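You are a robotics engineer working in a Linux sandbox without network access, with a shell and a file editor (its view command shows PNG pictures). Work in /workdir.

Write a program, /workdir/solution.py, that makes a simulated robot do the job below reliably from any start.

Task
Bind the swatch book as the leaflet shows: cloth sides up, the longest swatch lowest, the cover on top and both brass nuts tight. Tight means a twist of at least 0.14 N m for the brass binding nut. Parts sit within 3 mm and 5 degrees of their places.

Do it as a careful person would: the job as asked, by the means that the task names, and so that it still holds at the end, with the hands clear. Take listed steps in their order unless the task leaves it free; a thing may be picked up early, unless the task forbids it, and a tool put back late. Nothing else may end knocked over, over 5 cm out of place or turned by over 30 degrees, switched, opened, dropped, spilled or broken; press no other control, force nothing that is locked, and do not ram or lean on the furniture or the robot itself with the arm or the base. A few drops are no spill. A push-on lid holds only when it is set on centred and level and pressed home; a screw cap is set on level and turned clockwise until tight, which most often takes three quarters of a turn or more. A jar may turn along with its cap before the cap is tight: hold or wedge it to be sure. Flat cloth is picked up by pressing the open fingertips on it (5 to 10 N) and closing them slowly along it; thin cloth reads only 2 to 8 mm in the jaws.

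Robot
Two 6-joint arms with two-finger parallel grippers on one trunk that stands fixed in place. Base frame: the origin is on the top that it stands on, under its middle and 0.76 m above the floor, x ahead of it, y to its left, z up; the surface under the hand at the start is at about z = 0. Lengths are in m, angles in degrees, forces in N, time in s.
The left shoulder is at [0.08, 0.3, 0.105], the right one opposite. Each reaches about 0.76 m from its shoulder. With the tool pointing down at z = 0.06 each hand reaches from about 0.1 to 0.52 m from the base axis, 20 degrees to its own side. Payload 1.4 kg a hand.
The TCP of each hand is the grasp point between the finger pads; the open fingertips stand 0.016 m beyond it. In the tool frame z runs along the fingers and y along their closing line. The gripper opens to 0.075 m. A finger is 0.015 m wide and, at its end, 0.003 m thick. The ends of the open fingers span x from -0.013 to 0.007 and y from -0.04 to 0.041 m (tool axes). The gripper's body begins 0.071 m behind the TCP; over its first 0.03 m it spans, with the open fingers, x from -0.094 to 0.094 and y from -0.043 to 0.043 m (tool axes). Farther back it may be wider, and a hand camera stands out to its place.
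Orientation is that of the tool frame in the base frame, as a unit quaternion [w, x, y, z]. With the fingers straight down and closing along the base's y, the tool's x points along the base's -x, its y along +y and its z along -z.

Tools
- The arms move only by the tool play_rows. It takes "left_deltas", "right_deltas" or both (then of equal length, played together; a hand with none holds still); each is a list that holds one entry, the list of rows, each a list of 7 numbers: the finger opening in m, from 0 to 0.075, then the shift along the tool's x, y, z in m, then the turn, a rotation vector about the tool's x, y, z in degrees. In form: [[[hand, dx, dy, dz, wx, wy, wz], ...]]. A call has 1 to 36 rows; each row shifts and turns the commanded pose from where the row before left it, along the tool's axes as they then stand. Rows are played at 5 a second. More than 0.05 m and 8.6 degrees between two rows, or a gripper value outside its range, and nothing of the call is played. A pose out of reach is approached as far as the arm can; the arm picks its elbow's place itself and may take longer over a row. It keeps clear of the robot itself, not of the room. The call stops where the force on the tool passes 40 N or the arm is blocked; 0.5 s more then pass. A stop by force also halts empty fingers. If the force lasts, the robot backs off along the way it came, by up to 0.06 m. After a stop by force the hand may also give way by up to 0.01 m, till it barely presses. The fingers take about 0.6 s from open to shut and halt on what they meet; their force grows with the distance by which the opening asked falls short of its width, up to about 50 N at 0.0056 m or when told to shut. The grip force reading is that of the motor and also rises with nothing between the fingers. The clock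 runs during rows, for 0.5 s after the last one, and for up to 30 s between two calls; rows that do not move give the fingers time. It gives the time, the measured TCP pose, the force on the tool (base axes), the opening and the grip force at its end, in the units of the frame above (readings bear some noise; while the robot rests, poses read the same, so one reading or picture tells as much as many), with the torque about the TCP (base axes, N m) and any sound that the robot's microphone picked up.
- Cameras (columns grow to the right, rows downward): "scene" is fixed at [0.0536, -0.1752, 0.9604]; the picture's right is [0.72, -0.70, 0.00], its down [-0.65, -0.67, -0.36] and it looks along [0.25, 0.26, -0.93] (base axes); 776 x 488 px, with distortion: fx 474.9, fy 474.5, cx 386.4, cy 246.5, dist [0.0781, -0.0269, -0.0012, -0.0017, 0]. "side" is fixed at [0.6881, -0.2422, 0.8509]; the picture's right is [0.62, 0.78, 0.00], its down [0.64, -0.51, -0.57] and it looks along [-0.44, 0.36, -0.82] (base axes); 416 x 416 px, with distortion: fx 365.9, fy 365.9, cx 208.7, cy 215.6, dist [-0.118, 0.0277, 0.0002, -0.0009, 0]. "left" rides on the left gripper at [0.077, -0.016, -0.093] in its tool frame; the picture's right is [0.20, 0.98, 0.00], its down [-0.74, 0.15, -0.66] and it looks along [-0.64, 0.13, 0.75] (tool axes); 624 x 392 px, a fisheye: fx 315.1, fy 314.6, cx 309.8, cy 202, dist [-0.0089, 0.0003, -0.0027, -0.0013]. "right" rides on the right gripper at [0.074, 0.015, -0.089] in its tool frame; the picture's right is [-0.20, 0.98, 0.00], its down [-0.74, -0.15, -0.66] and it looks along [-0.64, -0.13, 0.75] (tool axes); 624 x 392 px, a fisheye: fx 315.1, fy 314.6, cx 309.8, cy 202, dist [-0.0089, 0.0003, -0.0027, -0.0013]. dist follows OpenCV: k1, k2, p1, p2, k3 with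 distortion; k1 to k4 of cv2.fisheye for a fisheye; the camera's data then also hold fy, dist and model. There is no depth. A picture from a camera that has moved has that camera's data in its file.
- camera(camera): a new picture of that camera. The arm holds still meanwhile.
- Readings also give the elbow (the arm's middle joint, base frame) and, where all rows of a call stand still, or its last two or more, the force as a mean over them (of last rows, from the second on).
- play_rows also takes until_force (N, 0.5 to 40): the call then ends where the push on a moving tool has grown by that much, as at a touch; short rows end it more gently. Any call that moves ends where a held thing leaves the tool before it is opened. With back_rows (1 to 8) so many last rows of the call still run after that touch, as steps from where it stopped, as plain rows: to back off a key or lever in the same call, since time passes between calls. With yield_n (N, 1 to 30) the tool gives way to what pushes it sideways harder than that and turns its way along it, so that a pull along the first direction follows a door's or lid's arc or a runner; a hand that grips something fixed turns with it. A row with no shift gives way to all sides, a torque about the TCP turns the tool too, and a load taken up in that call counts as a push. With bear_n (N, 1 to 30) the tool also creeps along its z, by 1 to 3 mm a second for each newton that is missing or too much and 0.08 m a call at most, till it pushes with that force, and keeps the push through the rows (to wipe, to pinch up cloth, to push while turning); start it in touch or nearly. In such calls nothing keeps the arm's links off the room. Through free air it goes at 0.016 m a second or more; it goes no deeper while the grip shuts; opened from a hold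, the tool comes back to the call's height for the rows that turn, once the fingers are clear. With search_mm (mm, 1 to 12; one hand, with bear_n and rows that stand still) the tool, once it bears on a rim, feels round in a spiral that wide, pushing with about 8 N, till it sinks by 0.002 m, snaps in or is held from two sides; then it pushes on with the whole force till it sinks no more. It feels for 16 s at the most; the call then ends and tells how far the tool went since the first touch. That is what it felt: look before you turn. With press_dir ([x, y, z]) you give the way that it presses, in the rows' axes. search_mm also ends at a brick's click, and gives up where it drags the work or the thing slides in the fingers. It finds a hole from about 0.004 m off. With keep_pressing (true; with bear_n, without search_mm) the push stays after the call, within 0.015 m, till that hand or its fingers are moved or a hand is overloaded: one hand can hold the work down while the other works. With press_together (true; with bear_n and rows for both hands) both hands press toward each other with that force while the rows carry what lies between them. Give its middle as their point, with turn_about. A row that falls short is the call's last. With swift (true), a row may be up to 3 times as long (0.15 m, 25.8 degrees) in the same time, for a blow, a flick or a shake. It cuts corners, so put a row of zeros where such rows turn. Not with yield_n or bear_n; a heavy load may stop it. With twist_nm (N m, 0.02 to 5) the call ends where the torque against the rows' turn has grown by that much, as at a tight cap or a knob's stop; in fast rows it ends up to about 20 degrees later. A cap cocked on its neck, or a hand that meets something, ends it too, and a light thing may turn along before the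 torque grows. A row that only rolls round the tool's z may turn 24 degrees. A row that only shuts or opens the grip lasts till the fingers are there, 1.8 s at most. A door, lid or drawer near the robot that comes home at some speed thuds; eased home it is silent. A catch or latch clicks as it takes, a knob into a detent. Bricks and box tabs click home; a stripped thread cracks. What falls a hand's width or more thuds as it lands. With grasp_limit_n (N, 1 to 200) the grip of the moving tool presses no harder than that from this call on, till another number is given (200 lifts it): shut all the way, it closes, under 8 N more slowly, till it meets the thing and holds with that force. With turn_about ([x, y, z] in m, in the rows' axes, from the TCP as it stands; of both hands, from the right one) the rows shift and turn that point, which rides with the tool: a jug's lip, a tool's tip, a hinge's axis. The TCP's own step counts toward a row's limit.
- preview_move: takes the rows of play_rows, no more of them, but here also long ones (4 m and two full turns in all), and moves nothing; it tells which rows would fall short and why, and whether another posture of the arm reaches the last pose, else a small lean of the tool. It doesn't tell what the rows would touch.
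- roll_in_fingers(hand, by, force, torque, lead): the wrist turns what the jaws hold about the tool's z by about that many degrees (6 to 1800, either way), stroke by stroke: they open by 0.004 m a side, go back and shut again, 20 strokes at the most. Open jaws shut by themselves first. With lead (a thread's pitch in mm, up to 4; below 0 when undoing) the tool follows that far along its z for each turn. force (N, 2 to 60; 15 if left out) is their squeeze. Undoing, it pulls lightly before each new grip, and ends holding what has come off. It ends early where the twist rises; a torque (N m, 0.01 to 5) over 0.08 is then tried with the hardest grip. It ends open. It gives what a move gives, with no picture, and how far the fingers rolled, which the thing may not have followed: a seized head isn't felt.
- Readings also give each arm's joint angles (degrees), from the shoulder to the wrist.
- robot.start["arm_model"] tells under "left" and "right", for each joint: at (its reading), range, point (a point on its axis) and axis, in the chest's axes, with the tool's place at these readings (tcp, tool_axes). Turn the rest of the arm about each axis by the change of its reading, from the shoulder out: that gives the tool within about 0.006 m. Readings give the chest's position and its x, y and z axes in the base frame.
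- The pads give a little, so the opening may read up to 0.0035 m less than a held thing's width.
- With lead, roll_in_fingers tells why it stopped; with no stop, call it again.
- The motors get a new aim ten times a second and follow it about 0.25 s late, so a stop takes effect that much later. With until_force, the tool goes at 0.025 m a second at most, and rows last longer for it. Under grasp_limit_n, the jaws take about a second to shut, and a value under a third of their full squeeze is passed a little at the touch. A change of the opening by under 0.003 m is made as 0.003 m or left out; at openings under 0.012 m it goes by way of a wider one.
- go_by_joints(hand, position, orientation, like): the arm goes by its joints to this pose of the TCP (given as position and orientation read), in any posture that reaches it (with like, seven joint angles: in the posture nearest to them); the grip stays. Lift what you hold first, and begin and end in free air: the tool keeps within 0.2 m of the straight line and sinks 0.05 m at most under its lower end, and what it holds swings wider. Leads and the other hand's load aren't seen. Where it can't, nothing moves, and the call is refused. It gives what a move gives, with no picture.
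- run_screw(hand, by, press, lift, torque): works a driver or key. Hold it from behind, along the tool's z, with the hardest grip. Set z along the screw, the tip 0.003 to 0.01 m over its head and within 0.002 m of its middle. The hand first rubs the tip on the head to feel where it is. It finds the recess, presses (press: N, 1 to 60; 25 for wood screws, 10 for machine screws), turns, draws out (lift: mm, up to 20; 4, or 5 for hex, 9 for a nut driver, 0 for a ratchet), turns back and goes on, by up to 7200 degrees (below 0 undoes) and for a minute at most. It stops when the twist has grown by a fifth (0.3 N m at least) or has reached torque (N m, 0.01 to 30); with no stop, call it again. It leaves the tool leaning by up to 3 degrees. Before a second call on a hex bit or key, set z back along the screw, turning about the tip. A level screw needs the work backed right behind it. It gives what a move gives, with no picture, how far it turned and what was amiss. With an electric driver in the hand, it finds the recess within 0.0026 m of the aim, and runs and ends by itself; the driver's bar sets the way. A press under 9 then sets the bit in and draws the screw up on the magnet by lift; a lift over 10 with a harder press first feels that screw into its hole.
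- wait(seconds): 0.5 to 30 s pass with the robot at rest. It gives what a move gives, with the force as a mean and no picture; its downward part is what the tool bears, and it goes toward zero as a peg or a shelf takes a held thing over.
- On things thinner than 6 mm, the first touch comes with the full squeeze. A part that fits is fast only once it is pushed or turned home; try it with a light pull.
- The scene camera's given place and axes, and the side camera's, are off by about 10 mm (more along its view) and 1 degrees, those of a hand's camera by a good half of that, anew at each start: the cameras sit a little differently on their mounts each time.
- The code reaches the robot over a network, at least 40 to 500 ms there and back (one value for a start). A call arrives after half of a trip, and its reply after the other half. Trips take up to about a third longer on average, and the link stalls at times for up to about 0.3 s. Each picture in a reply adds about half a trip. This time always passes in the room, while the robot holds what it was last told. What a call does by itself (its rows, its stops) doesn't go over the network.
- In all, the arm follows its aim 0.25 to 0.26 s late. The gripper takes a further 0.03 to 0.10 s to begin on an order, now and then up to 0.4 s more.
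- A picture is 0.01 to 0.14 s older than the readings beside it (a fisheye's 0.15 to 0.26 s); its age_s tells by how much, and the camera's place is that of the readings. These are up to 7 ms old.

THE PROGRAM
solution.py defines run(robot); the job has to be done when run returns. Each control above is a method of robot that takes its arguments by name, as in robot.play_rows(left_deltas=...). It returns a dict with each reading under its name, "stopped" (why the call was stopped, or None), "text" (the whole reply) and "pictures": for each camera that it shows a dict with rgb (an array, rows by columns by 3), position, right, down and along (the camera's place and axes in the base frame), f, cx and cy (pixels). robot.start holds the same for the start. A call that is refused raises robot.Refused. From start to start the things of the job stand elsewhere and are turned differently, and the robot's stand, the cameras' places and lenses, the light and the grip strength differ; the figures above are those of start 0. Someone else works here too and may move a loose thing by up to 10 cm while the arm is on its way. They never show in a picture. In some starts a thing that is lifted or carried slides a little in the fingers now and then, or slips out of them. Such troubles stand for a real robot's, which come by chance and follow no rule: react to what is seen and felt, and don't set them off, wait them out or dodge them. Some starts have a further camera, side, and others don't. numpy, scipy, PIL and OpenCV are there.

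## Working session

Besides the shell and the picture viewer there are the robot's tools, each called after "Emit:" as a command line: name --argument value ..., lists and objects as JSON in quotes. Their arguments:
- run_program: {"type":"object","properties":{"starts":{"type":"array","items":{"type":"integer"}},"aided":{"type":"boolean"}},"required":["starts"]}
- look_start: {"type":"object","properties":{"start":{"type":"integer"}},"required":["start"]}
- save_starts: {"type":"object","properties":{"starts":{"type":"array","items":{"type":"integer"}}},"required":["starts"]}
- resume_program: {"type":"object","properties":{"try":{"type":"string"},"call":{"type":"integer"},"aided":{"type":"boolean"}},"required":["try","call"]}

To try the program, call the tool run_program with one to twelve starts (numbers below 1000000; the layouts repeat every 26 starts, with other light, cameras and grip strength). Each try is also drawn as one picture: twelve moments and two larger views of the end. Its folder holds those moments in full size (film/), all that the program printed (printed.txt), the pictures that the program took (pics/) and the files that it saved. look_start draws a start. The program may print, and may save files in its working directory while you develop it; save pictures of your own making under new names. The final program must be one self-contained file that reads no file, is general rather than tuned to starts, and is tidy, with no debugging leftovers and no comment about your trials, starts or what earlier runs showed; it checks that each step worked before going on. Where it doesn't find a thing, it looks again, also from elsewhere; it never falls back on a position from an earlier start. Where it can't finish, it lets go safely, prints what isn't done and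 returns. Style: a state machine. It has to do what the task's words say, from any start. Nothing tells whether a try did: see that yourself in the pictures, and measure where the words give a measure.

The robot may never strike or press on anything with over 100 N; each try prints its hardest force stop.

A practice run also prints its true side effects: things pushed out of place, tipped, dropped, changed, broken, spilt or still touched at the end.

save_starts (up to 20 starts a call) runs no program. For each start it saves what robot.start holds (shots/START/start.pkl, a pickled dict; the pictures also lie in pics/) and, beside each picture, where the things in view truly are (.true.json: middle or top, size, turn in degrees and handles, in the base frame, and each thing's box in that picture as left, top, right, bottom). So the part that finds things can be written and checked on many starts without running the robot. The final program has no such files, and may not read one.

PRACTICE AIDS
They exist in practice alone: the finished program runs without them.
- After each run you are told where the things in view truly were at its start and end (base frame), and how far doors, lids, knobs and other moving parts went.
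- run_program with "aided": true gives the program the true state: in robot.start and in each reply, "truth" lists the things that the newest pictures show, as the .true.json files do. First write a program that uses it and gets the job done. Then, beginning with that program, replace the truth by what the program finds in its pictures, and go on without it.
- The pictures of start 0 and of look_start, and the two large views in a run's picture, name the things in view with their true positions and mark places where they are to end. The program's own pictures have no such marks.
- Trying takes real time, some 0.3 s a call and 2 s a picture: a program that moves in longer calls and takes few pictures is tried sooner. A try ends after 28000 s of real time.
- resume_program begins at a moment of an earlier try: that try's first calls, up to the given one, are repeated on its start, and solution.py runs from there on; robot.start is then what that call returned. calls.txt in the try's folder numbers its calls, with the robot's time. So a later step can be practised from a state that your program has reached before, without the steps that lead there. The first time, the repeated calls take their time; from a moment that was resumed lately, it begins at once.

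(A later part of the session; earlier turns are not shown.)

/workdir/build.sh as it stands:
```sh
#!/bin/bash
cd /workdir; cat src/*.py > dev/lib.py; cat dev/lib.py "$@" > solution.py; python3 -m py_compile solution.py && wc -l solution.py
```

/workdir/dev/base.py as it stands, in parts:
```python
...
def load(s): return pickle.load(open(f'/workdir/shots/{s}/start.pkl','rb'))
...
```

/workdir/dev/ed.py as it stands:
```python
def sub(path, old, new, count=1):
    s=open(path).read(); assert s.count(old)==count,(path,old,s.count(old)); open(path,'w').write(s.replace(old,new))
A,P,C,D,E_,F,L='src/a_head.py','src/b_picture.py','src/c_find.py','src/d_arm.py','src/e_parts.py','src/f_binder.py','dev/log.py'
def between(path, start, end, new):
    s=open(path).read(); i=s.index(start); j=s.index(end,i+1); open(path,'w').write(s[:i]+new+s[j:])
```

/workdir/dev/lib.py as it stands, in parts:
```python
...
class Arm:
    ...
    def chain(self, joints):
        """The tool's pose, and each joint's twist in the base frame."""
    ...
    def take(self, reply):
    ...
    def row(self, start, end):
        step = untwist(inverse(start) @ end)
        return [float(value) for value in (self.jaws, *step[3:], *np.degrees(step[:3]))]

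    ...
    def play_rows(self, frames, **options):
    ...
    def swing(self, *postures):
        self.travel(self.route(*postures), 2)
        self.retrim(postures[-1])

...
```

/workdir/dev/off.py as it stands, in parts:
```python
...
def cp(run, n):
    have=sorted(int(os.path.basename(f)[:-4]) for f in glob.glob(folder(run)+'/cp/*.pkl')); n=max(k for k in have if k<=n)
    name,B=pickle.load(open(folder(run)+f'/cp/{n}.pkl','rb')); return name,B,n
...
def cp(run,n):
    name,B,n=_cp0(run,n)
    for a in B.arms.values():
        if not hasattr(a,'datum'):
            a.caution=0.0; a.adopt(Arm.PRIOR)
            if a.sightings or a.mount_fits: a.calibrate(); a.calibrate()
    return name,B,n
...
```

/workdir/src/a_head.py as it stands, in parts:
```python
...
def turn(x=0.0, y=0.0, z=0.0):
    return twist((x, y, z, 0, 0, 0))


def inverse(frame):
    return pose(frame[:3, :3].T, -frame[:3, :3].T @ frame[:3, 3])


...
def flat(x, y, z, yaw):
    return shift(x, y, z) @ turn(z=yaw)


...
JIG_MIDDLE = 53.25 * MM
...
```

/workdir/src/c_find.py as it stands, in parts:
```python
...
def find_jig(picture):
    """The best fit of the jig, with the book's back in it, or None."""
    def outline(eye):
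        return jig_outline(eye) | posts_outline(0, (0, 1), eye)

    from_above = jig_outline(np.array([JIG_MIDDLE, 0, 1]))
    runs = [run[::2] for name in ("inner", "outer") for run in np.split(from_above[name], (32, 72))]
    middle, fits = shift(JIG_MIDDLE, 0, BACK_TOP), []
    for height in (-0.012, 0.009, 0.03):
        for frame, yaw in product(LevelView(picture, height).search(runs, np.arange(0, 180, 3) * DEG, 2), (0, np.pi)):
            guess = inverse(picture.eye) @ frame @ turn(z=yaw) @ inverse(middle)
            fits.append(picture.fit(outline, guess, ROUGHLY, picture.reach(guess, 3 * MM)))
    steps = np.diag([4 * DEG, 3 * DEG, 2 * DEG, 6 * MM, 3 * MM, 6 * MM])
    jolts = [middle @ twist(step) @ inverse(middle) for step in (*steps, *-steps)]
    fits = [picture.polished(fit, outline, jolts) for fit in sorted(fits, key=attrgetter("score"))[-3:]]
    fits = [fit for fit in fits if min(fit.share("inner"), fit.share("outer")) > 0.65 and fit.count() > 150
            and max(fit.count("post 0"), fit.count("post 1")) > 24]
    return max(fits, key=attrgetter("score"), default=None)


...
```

```bash
cd /workdir && sed -n 331,620p src/f_binder.py; cat dev/t41.py
```

```text
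        if self.arm.jig_sights and abs(level - frame[2, 3]) < part.level_doubt and tilt_of(frame) < 7 * DEG:
            if isinstance(part, Plate):
                self.arm.learn(picture, fit, level)
            expected = inverse(picture.eye) @ levelled(frame, level)
            frame = picture.eye @ fit.drawn_to(expected, spread(1, 1, 1, MM), part.size_doubt)
            if abs(level - frame[2, 3]) < 3 * MM and (isinstance(part, Nut) or tilt_of(frame) < 3 * DEG):
                frame = levelled(frame, (level + frame[2, 3]) / 2)
        return frame

    def grasp(self):
        arm, part, plan = self.arm, self.part, self.plan
        above, close = (arm.posture(shift(z=height) @ plan.tool)[0] for height in (0.035, 0.018))
        arm.travel(arm.curve(arm.joints, above) + [close], 2)
        frame = self.measure(arm.look(), plan.frame, spread(DEG, DEG, 4 * MM, 2 * MM))
        arm.glide(shift(z=0.012) @ frame @ plan.grip, frame @ plan.grip, step=4 * MM)
        self.forget(frame)
        arm.set_jaws(0.0, grasp_limit_n=part.squeeze)
        if not self.is_holding():
            raise Setback("the fingers did not close on it")
        self.held = self.first_held = centred(inverse(arm.tool) @ frame)
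        if isinstance(part, Plate) and frame[2, 3] > REST_TOP:
            self.rests.append(carry(frame @ shift(part.middle), patch((-0.04, 0.04), 0.042)))
        arm.glide(shift(z=0.01) @ arm.tool, lifted(arm.tool), step=0.015)
        return self.line_up if plan.direct else self.set_down

    def set_down(self):
        """Put the part on a free place of the bench, or else back where it lay, to be taken anew."""
        arm, part = self.arm, self.part
        self.at_book = False
        self.measure_held(arm.look())
        held = upright(self.held, 22 * DEG)
        place = next(chain(self.stopovers(arm, held, True), self.stopovers(arm, held, False), [self.plan.frame]))
        arm.swing_to(shift(z=0.075) @ place @ inverse(held))
        self.measure_held(arm.look())
        self.lower_and_let_go(place, place[2, 3] - part.height)
        arm.rise(0.02)
        self.notice(arm.look(), [part.find])
        if all(spot.mismatch(part) > 6 * MM or apart(spot.frame, place) > 0.03 for spot in self.spots):
            self.spots.append(Spot(part.length, place, 0.2))
        return self.choose

    def lower_and_let_go(self, place, floor):
        """Lower the part onto its place, or as near as the fingertips allow above this height."""
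        arm = self.arm
        tool = place @ inverse(upright(self.held, 26 * DEG))
        tool = shift(z=max(0.0, floor - fingertip_height(tool))) @ tool
        arm.glide(blend(tool, arm.tool, 0.25), step=6 * MM, hold=0)
        arm.glide(tool, step=3 * MM)
        arm.set_jaws(self.part.width + 12 * MM)
        self.held = None

    # States: binding it

    def line_up(self):
        """Carry the part to beside its posts, where the camera sees past it, and measure both."""
        arm, part = self.arm, self.part
        picture = self.see_held()
        entry = self.over_posts((0, 0)) @ self.held
        mask = picture.without(carry(inverse(arm.mount) @ self.held, part.body))
        posts = np.array([(HOLES[post] + x, y, z) for post in part.posts for x, y in ((-5 * MM, 0), (5 * MM, 0), (0, -5 * MM), (0, 5 * MM))
                          for z in (POST_TOP - 10 * MM, POST_TOP)])

        def worth(offset):
            eye = beside(offset) @ arm.mount
            in_view = picture.sample(mask, picture.project(carry(inverse(eye) @ self.book(), posts)), cv2.INTER_NEAREST)
            slant = apart(eye, entry) / (eye[2, 3] - POST_TOP)
            return in_view.mean() - 3 * np.hypot(*offset) - 0.2 * slant

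        def beside(offset, height=14 * MM):
            return entry @ shift(*offset, height) @ inverse(self.held)

        def way_in(offset):
            """In line with the way on to the posts, so that the joints' play is the same in both places."""
            return beside(1.3 * offset, 29 * MM), beside(offset, 20 * MM), beside(offset)

        offsets = map(np.array, product(np.arange(-0.06, 0.031, 0.015), np.arange(-0.06, 0.061, 0.01)))
        ways = map(way_in, sorted(offsets, key=worth, reverse=True))
        first, *rest = next((way for way in ways if arm.reaches(*way)), way_in(np.zeros(2)))
        arm.swing_to(first)
        self.at_book = True
        arm.glide(*rest, step=8 * MM, hold=2)
        self.see_book(self.see_held(), self.done)
        return self.thread

    def over_posts(self, nudge):
        """The tool's pose at which the part, nudged sideways, just touches the tips of its posts."""
        entry = self.entry(self.arm, self.held, 1.5 * DEG)
        if entry is None:
            raise Setback("it has slid too far in the fingers")
        return entry @ shift(*nudge) @ inverse(self.held)

    def is_threaded(self):
        self.see_held()
        part, frame = self.part, self.arm.tool @ self.held
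        bores = carry(frame, [(x, 0, -part.height) for x in part.bores])
        return bores[:, 2].max() < POST_TOP - part.sink and apart(frame, self.book() @ part.seat) < 5 * MM

    def thread(self):
        """Lower the part over the tips of its posts, wiggling it if need be, until they have entered it."""
        arm = self.arm
        for nudge in NUDGES:
            tool = self.over_posts(nudge)
            arm.glide(shift(z=10 * MM) @ tool, shift(z=4 * MM) @ tool, step=8 * MM)
            self.see_book(self.see_held(), self.done)
            tool = self.over_posts(nudge)
            arm.settle(shift(z=3 * MM) @ tool)
            for points in ([WIGGLE[-1]], WIGGLE):
                arm.glide(*(shift(*point) @ tool for point in points), step=1.7 * MM, hold=2)
                if self.is_threaded():
                    return self.lay_down if isinstance(self.part, Plate) else self.start_nut
            arm.glide(shift(z=12 * MM) @ arm.tool, step=4 * MM)
        raise Setback("it does not go onto the posts")

    def lay_down(self):
        self.lower_and_let_go(self.book() @ self.part.seat, stack_top(self.layers) + 0.5 * MM)
        return self.inspect

    def view_book(self, grip):
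        """Draw the open hand back from the book and take a picture of the part's place."""
        arm, part = self.arm, self.part
        arm.jaws = part.gap
        view = view_of(arm, part, self.book() @ part.seat, grip)
        arm.glide(shift(z=max(0.0, view[2, 3] - arm.tool[2, 3])) @ arm.tool, view, hold=2)
        return arm.look()

    def lies_flat(self, picture):
        """Whether the plate shows at its place, with its cloth ending where it should; pressing adds to the evidence."""
        part, guess = self.part, inverse(picture.eye) @ self.book() @ self.part.seat
        starts = [guess] + [picture.best_shift(part.outline, guess @ turn(z=yaw * DEG), np.eye(3)[:2], 1.5 * MM, 0.5 * MM)
                            for yaw in (0, -1.5, 1.5)]
        fit = picture.best_fit(part.outline, guess, spread(0.3 * DEG, 1.2 * DEG, 0.8 * MM, 0.4 * MM), 3, starts)
        error = inverse(guess) @ fit.in_camera
        rise = np.abs(carry(error, part.body) - part.body)[:, 2].max()
        length = Face(picture, fit.in_camera, (-45, 165), (-26, 27)).cloth_end(19, 24) - SPINE
        return (np.hypot(*error[:2, 3]) < 3 * MM and rise < 2.5 * MM and fit.share("near", "far") > 0.4
                and abs(length - part.length) < (2.6 + 0.7 * self.presses) * MM
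                and fit.share("hole 0", "hole 1") > 0.35 - 0.1 * self.presses)

    def inspect(self):
        part = self.part
        picture = self.view_book(self.plan.grip)
        self.see_book(picture, self.done + [part])
        if self.lies_flat(picture):
            return self.tick_off()
        loose = self.notice(picture, [find_plates], stack_top(self.layers) + 5 * MM)
        if self.presses >= 2 or any(spot.mismatch(part) < 6 * MM for spot in loose):
            self.at_book = False
            raise Setback("it is not in its place")
        return self.press

    def press(self):
        """Push a plate that hangs on the posts down, with a fingertip on either side of them."""
        arm = self.arm
        self.presses += 1
        tool = self.book() @ self.part.seat @ shift(-self.part.middle, 0, 0) @ self.plan.grip
        tool = shift(z=self.part.seat[2, 3] + MM - fingertip_height(tool)) @ tool
        arm.jaws = 32 * MM
        arm.glide(shift(z=POST_TOP - self.part.seat[2, 3] + 15 * MM) @ tool)
        arm.follow(arm.straight(tool, step=4 * MM), until_force=12)
        arm.glide(shift(z=POST_TOP - self.part.seat[2, 3] + 15 * MM) @ tool)
        return self.inspect

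    def tick_off(self):
        self.done.append(self.todo.pop(0))
        self.steps = self.setbacks = self.presses = self.turns = self.twists = 0
        self.at_book, self.plan, self.failed = False, None, []
        return self.choose

    # States: screwing a nut on

    def turn_nut(self, step, **options):
        """Shut the fingers on the nut and turn it clockwise as far as the wrist goes."""
        arm, held = self.arm, inverse(self.arm.tool) @ self.nut
        held[1, 3] = 0
        yaws = sweep(arm, self.nut, held)
        room = wrapped(yaw_of(self.nut) - yaws.mean()) + np.ptp(yaws) / 2 if len(yaws) else 0
        if room < 20 * DEG:
            raise Setback("the arm cannot turn it")
        angles = np.linspace(0, room, int(np.ceil(room / step)) + 1)[1:]
        tools = [self.nut @ flat(0, 0, -0.5 * MM - THREAD_PITCH * angle / (2 * np.pi), -angle) @ inverse(held) for angle in angles]
        arm.jaws, roll = 0.0, arm.joints[-1]
        arm.follow(arm.straight(*tools, angle=step + DEG), 1, **options)
        self.turns += abs(arm.joints[-1] - roll) / (2 * np.pi)
        self.nut = arm.tool @ held
        if not self.is_holding():
            raise Setback("the fingers did not close on it")

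    def start_nut(self):
        nut, self.held, self.turns = self.arm.tool @ self.held, None, 0
        self.nut = levelled(nut, nut[2, 3])
        self.turn_nut(8 * DEG, grasp_limit_n=30)
        return self.wind_back

    def wind_back(self):
        """Let go of the nut and turn the wrist back round it."""
        arm, part = self.arm, self.part
        if arm.stopped:
            arm.let_go(part.turning_gap)
        nut = levelled(self.nut, max(self.nut[2, 3], part.seat[2, 3]))
        grip, yaws = part.turning_grip, part.stroke(arm, nut)
        first = yaws.mean() + wrapped(yaw_of(arm.tool @ inverse(grip)) - yaws.mean())
        steps = np.linspace(first, yaws[0], int(abs(yaws[0] - first) / (18 * DEG)) + 2)
        path = arm.straight(*(flat(*nut[:3, 3], yaw) @ grip for yaw in steps), angle=19 * DEG)
        arm.jaws = part.turning_gap
        if not arm.follow(path, 2, swift=True):
            raise Setback("the open fingers were stopped beside it")
        arm.retrim(path[-1])
        if not self.see_nut(1.2 * MM):
            raise Setback("it is not on its post")
        self.nut = flat(*self.nut[:3, 3], yaw_of(arm.tool @ inverse(grip)))
        return self.run_down if self.turns < THREAD_TURNS - 1 else self.tighten

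    def run_down(self):
        """A quick stroke, with a grip so light that it slips rather than forces the thread."""
        self.turn_nut(16 * DEG, grasp_limit_n=self.part.light_squeeze, swift=True)
        return self.wind_back

    def tighten(self):
        """Slow strokes with a firm grip, until two in a row have ended because the twist rose enough."""
        arm, part = self.arm, self.part
        if self.turns > 2.5 * THREAD_TURNS:
            self.turns = THREAD_TURNS - 2
            raise Setback("it does not get tight")
        twist_nm = part.ample_twist if self.turns < 1.6 * THREAD_TURNS else part.least_twist
        self.turn_nut(6 * DEG, grasp_limit_n=part.squeeze, twist_nm=twist_nm)
        self.twists = self.twists + 1 if "torque" in (arm.reply["stopped"] or "") else 0
        return self.check_nut if self.twists >= 2 else self.wind_back

    def check_nut(self):
        """A tight nut must also be down on the cover."""
        arm, part = self.arm, self.part
        arm.let_go(part.turning_gap)
        if not self.see_nut(10 * MM) or self.nut[2, 3] > part.seat[2, 3] + 3.5 * MM:
            raise Setback("it is stiff, but not down on the cover")
        arm.rise()
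        return self.tick_off()

    def revisit_nut(self):
        """Look whether the nut has stayed on its post, and if so bring the fingers round it again."""
        arm, part = self.arm, self.part
        grip, yaws = part.turning_grip, part.stroke(arm, self.book() @ part.seat)
        arm.jaws = part.turning_gap
        arm.swing_to(shift(z=0.04) @ flat(*(self.book() @ part.seat)[:3, 3], yaws[0]) @ grip)
        if not self.see_nut(10 * MM):
            self.at_book = False
            return self.recover
        tool = flat(*self.nut[:3, 3], yaws[0]) @ grip
        arm.glide(shift(z=0.015) @ tool, tool, step=5 * MM)
        return self.wind_back

    # States: ending

    def recover(self):
        """Get the hand free, and find out where the part is now."""
        arm = self.arm
        if self.held is not None and self.is_holding():
            arm.rise()
            return self.set_down
        self.held = None
        arm.let_go(self.part.gap)
        arm.rise()
        if self.arms["right"].first_jig is None:
            return self.locate_jig
        if self.at_book:
            return self.inspect if isinstance(self.part, Plate) else self.revisit_nut
        self.notice(arm.look(), [self.part.find])
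        return self.choose

    def finish(self):
        """Put down what the hand still holds, get both hands clear, and tell how far the job is."""
        arm, steps = self.arm, []
        if self.todo:
            steps += [arm.rise, self.set_down] if self.held is not None and self.is_holding() else []
            steps += [partial(arm.let_go, self.part.gap), arm.rise]
        for step in steps + [arm.park, self.other(arm).park]:
            try:
                step()
            except (Setback, self.robot.Refused) as trouble:
                print(f"While clearing the hands: {trouble}")
        print("Not done: " + ", ".join(part.name for part in self.todo) if self.todo else "The book is bound.")


def run(robot):
    Binder(robot).run()
exec(open('/workdir/dev/off.py').read())
from multiprocessing import Pool
cv2.setNumThreads(1)
bank=pickle.load(open('/tmp/jigbank.pkl','rb'))
if len(sys.argv)>1: bank=[e for e in bank if (e['run'],e['n']) in pickle.load(open('/tmp/hard.pkl','rb'))]
def one(e):
    p=Picture(e['data'],e['eye']); p.clear=e['clear']; f=find_jig(p)
    ref=p.fit(lambda eye: jig_outline(eye)|posts_outline(0,(0,1),eye),e['true'],ROUGHLY,4)
    return e['run'],e['n'],e['side'],e['sights'],f,ref,e['true']
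with Pool(2) as P: res=P.map(one,bank,1)
hard=[]
for run,n,side,k,f,ref,true in res:
    if f is None:
        if ref.count()>150 or ref.share()<.5 and sum(ref.visible.values())>150: print(run,n,side,'NONE ref',shares(ref)); hard.append((run,n))
        continue
    v=untwist(inverse(ref.in_camera)@f.in_camera)
    if np.linalg.norm(v[3:])>2.5*MM or np.linalg.norm(v[:3])>1*DEG: print(run,n,side,k,show(inverse(ref.in_camera)@f.in_camera),f.count(),ref.count(),round(f.score),round(ref.score),shares(f)); hard.append((run,n))
if len(sys.argv)==1: pickle.dump(hard,open('/tmp/hard.pkl','wb'))
print(len(res),len(hard))
```

```bash
cd /workdir && python3 - <<'E'
exec(open('/workdir/dev/ed.py').read())
sub(C,"guess = inverse(picture.eye) @ frame @ turn(z=yaw) @ inverse(middle)","guess = inverse(picture.eye) @ frame @ flat(JIG_MIDDLE, 0, 0, yaw) @ inverse(middle)")
E
./build.sh && time python3 dev/t41.py | cut -c1-220 | tail -60
```

```text
1654 solution.py
019_start58 23 left 21 [-2.2 1.4 -2.2 | 0.3 0.2 0.1] 242 230 138 136 inner:80/105 outer:99/104 post 0:31/32 post 1:32/32
019_start58 44 left NONE ref inner:108/112 outer:69/108 post 0:31/32 post 1:32/32
019_start61 14 right 9 [-0.9 1.4 -2.5 | 2.0 1.0 0.7] 225 215 136 131 inner:92/98 outer:80/90 post 0:24/32 post 1:29/32
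019_start67 13 right 8 [-0.9 1.2 -2.1 | 1.5 1.0 0.7] 224 218 129 127 inner:91/98 outer:84/90 post 0:24/32 post 1:25/32
019_start68 14 right 2 [3.8 2.0 2.2 | 0.3 -1.0 1.3] 259 227 172 149 inner:110/112 outer:94/112 post 0:28/32 post 1:27/32
019_start73 14 right 11 [-0.8 1.1 -1.8 | 1.4 0.6 0.4] 227 215 128 123 inner:93/98 outer:82/91 post 0:23/32 post 1:29/32
019_start76 12 right 1 [1.8 0.7 7.3 | 3.7 0.5 0.4] 249 119 152 62 inner:103/104 outer:87/95 post 0:30/32 post 1:29/32
020_start100 14 right 9 [-0.8 1.1 -2.0 | 1.7 0.9 0.5] 227 218 135 129 inner:92/99 outer:83/92 post 0:23/32 post 1:29/32
020_start80 10 right 0 [-15.2 -11.5 5.1 | -7.7 2.2 -0.2] 271 89 179 54 inner:104/112 outer:111/111 post 0:25/32 post 1:31/32
020_start80 12 right 0 [-18.2 -3.7 3.7 | 0.4 4.1 -0.9] 215 71 141 37 inner:92/92 outer:62/84 post 0:29/32 post 1:32/32
020_start80 14 right 0 [-16.1 -1.5 9.0 | -0.1 4.3 -4.2] 255 93 171 52 inner:107/110 outer:86/108 post 0:31/32 post 1:31/32
020_start81 10 right 0 [23.8 4.5 -12.0 | -0.8 -6.5 -2.5] 272 94 189 60 inner:109/112 outer:106/112 post 0:30/32 post 1:27/32
020_start81 12 right 0 [32.0 7.0 -13.0 | -1.4 -8.5 -5.0] 267 94 172 55 inner:110/112 outer:99/111 post 0:27/32 post 1:31/32
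020_start81 14 right 0 [20.9 5.4 -4.0 | -1.0 -2.1 -3.0] 271 81 188 50 inner:108/112 outer:101/112 post 0:31/32 post 1:31/32
020_start84 9 left 20 [-2.3 1.8 -2.9 | 1.8 1.2 0.5] 230 209 138 126 inner:94/100 outer:89/104 post 0:19/21 post 1:28/32
020_start89 14 right 5 [-2.6 2.5 -4.0 | 2.3 1.0 0.6] 229 215 129 128 inner:88/97 outer:83/90 post 0:28/32 post 1:30/32
020_start92 12 right NONE ref inner:100/103 outer:74/94 post 0:30/32 post 1:31/32
020_start96 10 right 1 [7.0 -0.2 2.2 | -0.1 1.5 0.1] 272 233 181 154 inner:105/112 outer:107/112 post 0:29/32 post 1:31/32
020_start96 12 right 1 [4.8 -3.0 3.1 | 0.3 -0.1 -0.3] 245 218 158 133 inner:97/99 outer:89/92 post 0:31/32 post 1:28/32
212 19
real	2m59.424s
user	5m45.575s
sys	0m7.879s
```

```bash
cd /workdir && cat /tmp/exp.py; cat dev/log.py; cat dev/dbg.py
```

```text
def run(robot):
    name, B = pickle.load(open('/workdir/runs/020_start96/cp/13.pkl', 'rb'))
    a = B.arms['right']; a.robot = robot; a.take(robot.start)
    q0 = np.radians([70.06, 30.66, 68.2, 63.78, 93.02, 17.27]); q1 = np.radians([57.61, 49.05, 36.1, 84.53, 78.34, -64.35])
    a.command = a.chain(q0)[0]
    def tell(tag, r):
        print(tag, np.round(r.get('right_joint angles', 0), 1), r.get('right_mean force'), [x for x in extra(r) if x.strip()], [x for x in r['text'].split('\n') if 'right joints' in x])
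    def rows(qs):
        P = [a.chain(q)[0] for q in qs]
        return [a.row(s, e) for s, e in zip([a.command] + P, P)], P[-1]
    def go(tag, qs):
        r, end = rows(qs); tell(tag + ' preview', robot.preview_move(right_deltas=[r]))
        tell(tag, robot.play_rows(right_deltas=[r])); a.command = end
    path = [q0 + (q1 - q0) * s for s in np.linspace(0, 1, 17)[1:]]
    go('first half', path[:8] + path[7:8] * 2)
    go('to 12', path[8:12] + path[11:12] * 2)
    go('to 14', path[12:14] + path[13:14] * 2)
    go('end', path[14:] + path[-1:] * 2)
    tell('wait', robot.wait(seconds=3))
    go('pitch -4', [q1 - np.radians([0, 0, 0, 4, 0, 0])] * 3)
    go('pitch -8', [q1 - np.radians([0, 0, 0, 8, 0, 0])] * 3)
    go('pitch -12', [q1 - np.radians([0, 0, 0, 12, 0, 0])] * 3)


# ---- dev logging
import copy, os
STATES = 'prepare locate_jig survey choose approach grasp set_down line_up thread lay_down inspect press start_nut wind_back run_down tighten check_nut revisit_nut recover finish'.split()
RECORD = None
MOST_SETBACKS = 5
class Proxy:
    def __init__(s, robot, n=0): s.r, s.n, s.start, s.Refused, s.t, s.truth, s.pics, s._p = robot, n, robot.start, robot.Refused, 0, [], 0, 0
    def __getattr__(s, name):
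        def call(**k):
            s.n += 1; r = getattr(s.r, name)(**k); s.t = r.get('t', s.t)
            if RECORD: pickle.dump((s.n, name, {a: b for a, b in k.items() if 'deltas' not in a}, {**r, 'pictures': {c: {**p, 'rgb': None} for c, p in r.get('pictures', {}).items()}}), RECORD); RECORD.flush()
            if name == 'camera': s.truth = r.get('truth', [])
            elif name == 'preview_move': s.previews = getattr(s, '_p', 0) + 1; s._p = s.previews
            elif r['stopped'] or [x for x in extra(r) if x.strip()]: say('    !', s.n, name, {a: b for a, b in k.items() if 'deltas' not in a}, ' / '.join(extra(r))[:300])
            return r
        return call
def checkpoint(B, name):
    robot = B.robot; B.robot = None
    for a in B.arms.values(): a.robot = None; a.reply = {k: v for k, v in a.reply.items() if k not in ('pictures', 'arm_model')}
    os.makedirs('cp', exist_ok=True); pickle.dump((name, B), open(f'cp/{robot.n}.pkl', 'wb'))
    B.robot = robot
    for a in B.arms.values(): a.robot = robot
def wrap(cls, name, before=None, after=None):
    if not hasattr(cls, name): return
    f = getattr(cls, name)
    def g(self, *a, **k):
        if before: before(self, *a)
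        try: r = f(self, *a, **k)
        except Setback as e:
            if name in STATES and after is None and before is not clear: say('  SETBACK', e)
            raise
        if after: after(self, r, *a)
        return r
    g.__name__ = name; setattr(cls, name, g)
def enter(name):
    def before(B):
        say(f"{B.robot.t:6.1f} #{B.robot.n} {name} [{len(B.done)}] {B.arm.side}")
        if not os.environ.get('REPLAY'): checkpoint(B, name)
    return before
for n in STATES: wrap(Binder, n, enter(n))
def truly(B):
    out = []
    for x in B.robot.truth:
        if B.todo and (B.part.length and abs(x['size'][0] - B.part.length) < .002 and 'swatch' in x['name'] or not B.part.length and 'binding nut' in x['name']):
            out.append(f"TRUE({x['centre'][0]*1e3:.0f} {x['centre'][1]*1e3:.0f} {x['centre'][2]*1e3:.0f} yaw {x['yaw']:.0f} tilt {x['tilt']})")
    return ' '.join(out)
def mid(B, T): return where(T @ shift(B.part.middle, 0, -B.part.height / 2))
LAST = {}
wrap(Picture, 'fit', None, lambda p, r, *a: LAST.setdefault('fits', []).append(r) if len(LAST.get('fits', [])) < 500 else None)
def clear(*a): LAST['fits'] = []
def best(): return max(LAST['fits'], key=lambda f: f.score)
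wrap(Binder, 'notice', None, lambda B, r, *a: say('    seen', ' '.join(f"{s.length*1e3:.0f}@({s.frame[0,3]*1e3:.0f},{s.frame[1,3]*1e3:.0f},{s.frame[2,3]*1e3:.0f},{np.degrees(yaw_of(s.frame)):.0f})" for s in r)))
wrap(Binder, 'plan_for', None, lambda B, r, *a: say('    plan', r.arm.side, where(r.frame), 'SR'[int(r.grip[0,0] > 0)], round(np.degrees(np.arcsin(-r.grip[2,0]))), '' if r.direct else 'via stopover', f'over {r.arm.overreach(r.tool)*1e3:.0f}'))
wrap(Binder, 'measure', clear, lambda B, r, *a: say('    measure', mid(B, r), shares(best()), truly(B)))
wrap(Binder, 'measure_held', clear, lambda B, r, p: say('    held', '' if r else 'NOT SEEN', show(B.plan.grip @ B.held @ shift(B.part.middle) @ shift(-B.part.middle)), 'at', show(inverse(B.book() @ B.part.seat) @ B.arm.tool @ B.held), shares(best()), f"op {B.arm.opening*1e3:.1f}", truly(B)))
def cover_seen(B, r, *a): say('    cover', r, show(B.back), shares(best())); clear()
wrap(Binder, 'see_cover', clear, cover_seen)
wrap(Binder, 'see_book', clear, lambda B, r, *a: say('    book', where(B.arm.jig), 'back', show(B.back), '|', shares(max(LAST['fits'][-2:], key=lambda f: f.score)), truly_back(B)))
def truly_back(B): return ' '.join(f"BACK({x['centre'][0]*1e3:.0f} {x['centre'][1]*1e3:.0f} yaw {x['yaw']:.0f})" for x in B.robot.truth if 'book back' in x['name'])
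wrap(Arm, 'settle', None, lambda A, r, goal, *a: say('    settled', show(inverse(goal) @ A.tool), 'trim', np.degrees(A.trim)))
_tick = Binder.tick_off
def tick(B):
    say('    DONE', B.part.name); return _tick(B)
Binder.tick_off = tick
wrap(Binder, 'lies_flat', clear, lambda B, r, p: say('    flat', r, shares(best()), show(inverse(B.book() @ B.part.seat) @ p.eye @ best().in_camera), truly(B)))
def turned(B, r, *a):
    A = B.arm; say('    turned', A.stopped, f'{B.turns:.2f}', where(inverse(B.book() @ B.part.seat) @ B.nut), f'j6 {np.degrees(A.joints[5]):.0f}', 'F', A.force, 'M', A.reply[f'{A.side}_wrist_torque'], f'op {A.opening*1e3:.1f}', A.reply[f'{A.side}_grip_force'])
wrap(Binder, 'turn_nut', None, turned)
wrap(Binder, 'see_nut', clear, lambda B, r, *a: say('    nut', r, where(inverse(B.book() @ B.part.seat) @ B.nut), 'in hand', (inverse(B.arm.tool) @ B.nut)[:3, 3] * 1e3, shares(best()), truly(B)))
import types
_m = sys.modules['sol'] = types.ModuleType('sol')
for _n in 'Binder Arm Plate Nut Plan Spot Fit Picture plate_outline cover_outline'.split():
    globals()[_n].__module__ = 'sol'; setattr(_m, _n, globals()[_n])
RESUME = None
def run(robot):
    global RECORD
    if not os.environ.get('REPLAY'):
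        RECORD = open('replies.pkl', 'wb'); pickle.dump((0, 'start', {}, robot.start), RECORD)
    if RESUME:
        name, B = pickle.load(open(RESUME, 'rb')); B.robot = Proxy(robot, int(os.path.basename(RESUME)[:-4]))
        for a in B.arms.values(): a.robot = B.robot
        B.prepare = getattr(B, name)
        _cp = checkpoint
        def first():
            del B.prepare; return getattr(B, name)
        B.prepare = first
    else: B = Binder(Proxy(robot))
    B.run(); say('END', B.robot.t, B.robot.n, 'previews', B.robot._p, 'todo', len(B.todo))

import pickle, time, sys, os
np.set_printoptions(precision=2, suppress=True, linewidth=200)
LOG = sys.stdout if os.environ.get('REPLAY') else open('log.txt', 'w', buffering=1)
def say(*a): print(*a, file=LOG)
def show(T): v = untwist(T); return f"[{v[3]*1e3:.1f} {v[4]*1e3:.1f} {v[5]*1e3:.1f} | {np.degrees(v[0]):.1f} {np.degrees(v[1]):.1f} {np.degrees(v[2]):.1f}]"
def where(T): return f"({T[0,3]*1e3:.1f} {T[1,3]*1e3:.1f} {T[2,3]*1e3:.1f} yaw {np.degrees(yaw_of(T)):.1f} tilt {np.degrees(T[0,2]):.1f} {np.degrees(T[1,2]):.1f})"
def shares(f): return ' '.join(f"{k}:{f.matched[k]}/{f.visible[k]}" for k in f.matched)
def overlay(name, picture, *items, k=2):
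    im = cv2.resize(picture.data['rgb'][..., ::-1], None, fx=k, fy=k, interpolation=cv2.INTER_CUBIC)
    for (outline, T), col in zip(items, ((0,255,0),(255,0,255),(255,255,0),(0,0,255))*9):
        X = np.vstack(list(outline(inverse(T)[:3,3]).values()))[:, :3]
        for u in picture.project(carry(T, X)):
            x, y = ((u+.5)*k-.5).round().astype(int); im[max(y,0):max(y+2,0), max(x,0):max(x+2,0)] = col
    cv2.imwrite(name+'.jpg', im)
def extra(r):
    return [x for x in r['text'].split('\n') if not any(x.startswith(k) for k in ('t:','left_','right_','chest','taken','left joints','right joints'))]
def true_of(robot, key, camera='left'):
    r = robot.camera(camera=camera); return [(x['centre'], x['yaw'], x['tilt']) for x in r.get('truth', []) if key in x['name']]
```

```bash
cd /workdir && cat > /tmp/exp2.py <<'E'

def run(robot):
    for side in ("right", "left"):
        a = Arm(robot, side)
        out = []
        a.swing(a.FOLDED)
        for bearing in (a.parked[0], -0.35 * a.parked[0]):
            for sh, el in ((-10, 90), (10, 66), (25, 50), (32, 36)):
                if bearing != a.parked[0] and el != 90: continue
                q = np.r_[bearing, np.radians([sh, el, 88, 90, 0])]
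                path = [a.joints + (q - a.joints) * s for s in np.linspace(0, 1, 18)[1:]]
                poses = [a.chain(p)[0] for p in path] + [a.chain(q)[0]] * 3
                rows = [a.row(s, e) for s, e in zip([a.command] + poses, poses)]
                a.take(robot.play_rows(**{f"{side}_deltas": [rows]})); a.command = poses[-1]
                out.append(f"{el}:{np.degrees(a.joints[3]):.1f}" + ("!" if a.reply["stopped"] else ""))
        print(side, *out)
E
cat > /tmp/t.py <<'E'
exec(open('/workdir/dev/off.py').read())
B=cp('020_start96',13) if False else pickle.load(open('/workdir/runs/020_start96/cp/13.pkl','rb'))[1]
a=B.arms['right']; print(np.degrees(a.limits).T); print(np.degrees(a.calibration[:6]), a.calibration[6:12])
for sh, el in ((-10, 90), (10, 66), (25, 50), (32, 36)):
    print(a.chain(np.r_[a.parked[0],np.radians([sh,el,88,90,0])])[0][:3,3])
E
python3 /tmp/t.py
```

```text
[[-148.  -88.    2.  -88.    2. -118.]
 [ 173.  118.  175.   88.  178.  118.]]
[ 0.03  0.63  0.15  1.05  0.36 -1.51] [ 0.   -0.11 -0.04 -0.12 -0.25  0.  ]
[ 0.17 -0.48  0.22]
[ 0.22 -0.57  0.24]
[ 0.25 -0.63  0.22]
[ 0.27 -0.67  0.24]
```

```bash
cd /workdir && sed -i 's/for bearing in (a.parked\[0\], -0.35 \* a.parked\[0\]):/for bearing in (a.parked[0],):/; s/\[sh, el, 88, 90, 0\]/[sh, el, 86, 90, 0]/' /tmp/exp2.py && ./build.sh /tmp/exp2.py
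```

```text
1670 solution.py
```

Emit:
run_program --starts '[96,84]'

```text
start 96: the program ran to its end; ended at 44 s after 10 calls; force stops 0; side effects: none; picture: runs/022_start96/film.png
truly, at the start (base frame, m): blue canvas swatch middle [0.301, -0.103, 0.015], turned -105.0 degrees; beige canvas swatch middle [0.166, 0.386, 0.015], turned -91.0 degrees; green canvas swatch middle [0.421, 0.383, 0.015], turned -91.0 degrees; yellow canvas swatch middle [0.137, -0.06, 0.015], turned -105.0 degrees; red canvas swatch middle [0.251, 0.385, 0.015], turned -91.0 degrees; grey canvas swatch middle [0.383, -0.124, 0.015], turned -105.0 degrees; teal canvas swatch middle [0.219, -0.082, 0.015], turned -105.0 degrees; orange canvas swatch middle [0.336, 0.384, 0.015], turned -91.0 degrees; swatch book cover middle [0.427, 0.204, 0.015], turned -89.0 degrees; brass binding nut middle [0.184, 0.208, 0.007], turned 9.0 degrees; brass binding nut middle [0.483, -0.15, 0.007], turned 104.0 degrees; rain hood middle [0.36, -0.3, 0.016], turned 0.0 degrees; swatch rest middle [0.427, 0.204, 0.007], turned -89.0 degrees; swatch rest middle [0.293, 0.385, 0.007], turned -91.0 degrees; cover pole middle [0.38, -0.45, 0.099], turned 0.0 degrees; knurled hood nut middle [0.5, -0.39, 0.012], turned 0.0 degrees
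truly, at the end (base frame, m): blue canvas swatch middle [0.301, -0.103, 0.015], turned -105.0 degrees; beige canvas swatch middle [0.166, 0.386, 0.015], turned -91.0 degrees; green canvas swatch middle [0.421, 0.383, 0.015], turned -91.0 degrees; yellow canvas swatch middle [0.137, -0.06, 0.015], turned -105.0 degrees; red canvas swatch middle [0.251, 0.385, 0.015], turned -91.0 degrees; grey canvas swatch middle [0.383, -0.124, 0.015], turned -105.0 degrees; teal canvas swatch middle [0.219, -0.082, 0.015], turned -105.0 degrees; orange canvas swatch middle [0.336, 0.384, 0.015], turned -91.0 degrees; swatch book cover middle [0.427, 0.204, 0.015], turned -89.0 degrees; brass binding nut middle [0.184, 0.208, 0.007], turned 9.0 degrees; brass binding nut middle [0.483, -0.15, 0.007], turned 104.0 degrees; cover pole middle [0.38, -0.45, 0.099], turned 0.0 degrees; scrap tray middle [0.215, -0.46, 0.014], turned 0.0 degrees; louver middle [0.51, -0.5, 0.017], turned 0.0 degrees; swatch rest middle [0.293, 0.385, 0.007], turned -91.0 degrees; knurled hood nut middle [0.5, -0.39, 0.012], turned 0.0 degrees
right 90:85.5 66:84.8 50:84.2 36:83.4
left 90:85.8 66:86.0 50:85.5 36:85.5

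start 84: the program ran to its end; ended at 44 s after 10 calls; force stops 0; side effects: none; picture: runs/022_start84/film.png
truly, at the start (base frame, m): blue canvas swatch middle [0.37, -0.21, 0.015], turned -109.0 degrees; beige canvas swatch middle [0.193, 0.281, 0.015], turned -68.0 degrees; green canvas swatch middle [0.429, 0.377, 0.015], turned -68.0 degrees; yellow canvas swatch middle [0.209, -0.155, 0.015], turned -109.0 degrees; red canvas swatch middle [0.272, 0.313, 0.015], turned -68.0 degrees; grey canvas swatch middle [0.451, -0.237, 0.015], turned -109.0 degrees; teal canvas swatch middle [0.29, -0.182, 0.015], turned -109.0 degrees; orange canvas swatch middle [0.35, 0.345, 0.015], turned -68.0 degrees; swatch book cover middle [0.415, 0.027, 0.015], turned -84.0 degrees; brass binding nut middle [0.132, 0.077, 0.007], turned 136.0 degrees; brass binding nut middle [0.378, 0.181, 0.007], turned -71.0 degrees; swatch rest middle [0.311, 0.329, 0.007], turned -68.0 degrees; rain hood middle [0.36, -0.4, 0.016], turned 0.0 degrees; swatch rest middle [0.33, -0.196, 0.007], turned -109.0 degrees; cracked louver middle [0.23, -0.41, 0.017], turned 0.0 degrees; knurled hood nut middle [0.5, -0.49, 0.012], turned 0.0 degrees
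truly, at the end (base frame, m): blue canvas swatch middle [0.37, -0.21, 0.015], turned -109.0 degrees; beige canvas swatch middle [0.193, 0.281, 0.015], turned -68.0 degrees; green canvas swatch middle [0.429, 0.377, 0.015], turned -68.0 degrees; yellow canvas swatch middle [0.209, -0.155, 0.015], turned -109.0 degrees; red canvas swatch middle [0.272, 0.313, 0.015], turned -68.0 degrees; grey canvas swatch middle [0.451, -0.237, 0.015], turned -109.0 degrees; teal canvas swatch middle [0.29, -0.182, 0.015], turned -109.0 degrees; orange canvas swatch middle [0.35, 0.345, 0.015], turned -68.0 degrees; swatch book cover middle [0.415, 0.027, 0.015], turned -84.0 degrees; brass binding nut middle [0.132, 0.077, 0.007], turned 136.0 degrees; brass binding nut middle [0.378, 0.181, 0.007], turned -71.0 degrees; cover pole middle [0.38, -0.55, 0.099], turned 0.0 degrees; scrap tray middle [0.215, -0.56, 0.014], turned 0.0 degrees; louver middle [0.51, -0.6, 0.017], turned 0.0 degrees; cracked louver middle [0.23, -0.41, 0.017], turned 0.0 degrees; rain hood middle [0.36, -0.4, 0.016], turned 0.0 degrees
right 90:85.9 66:85.8 50:85.8 36:86.1
left 90:86.2 66:85.9 50:86.3 36:86.5
```

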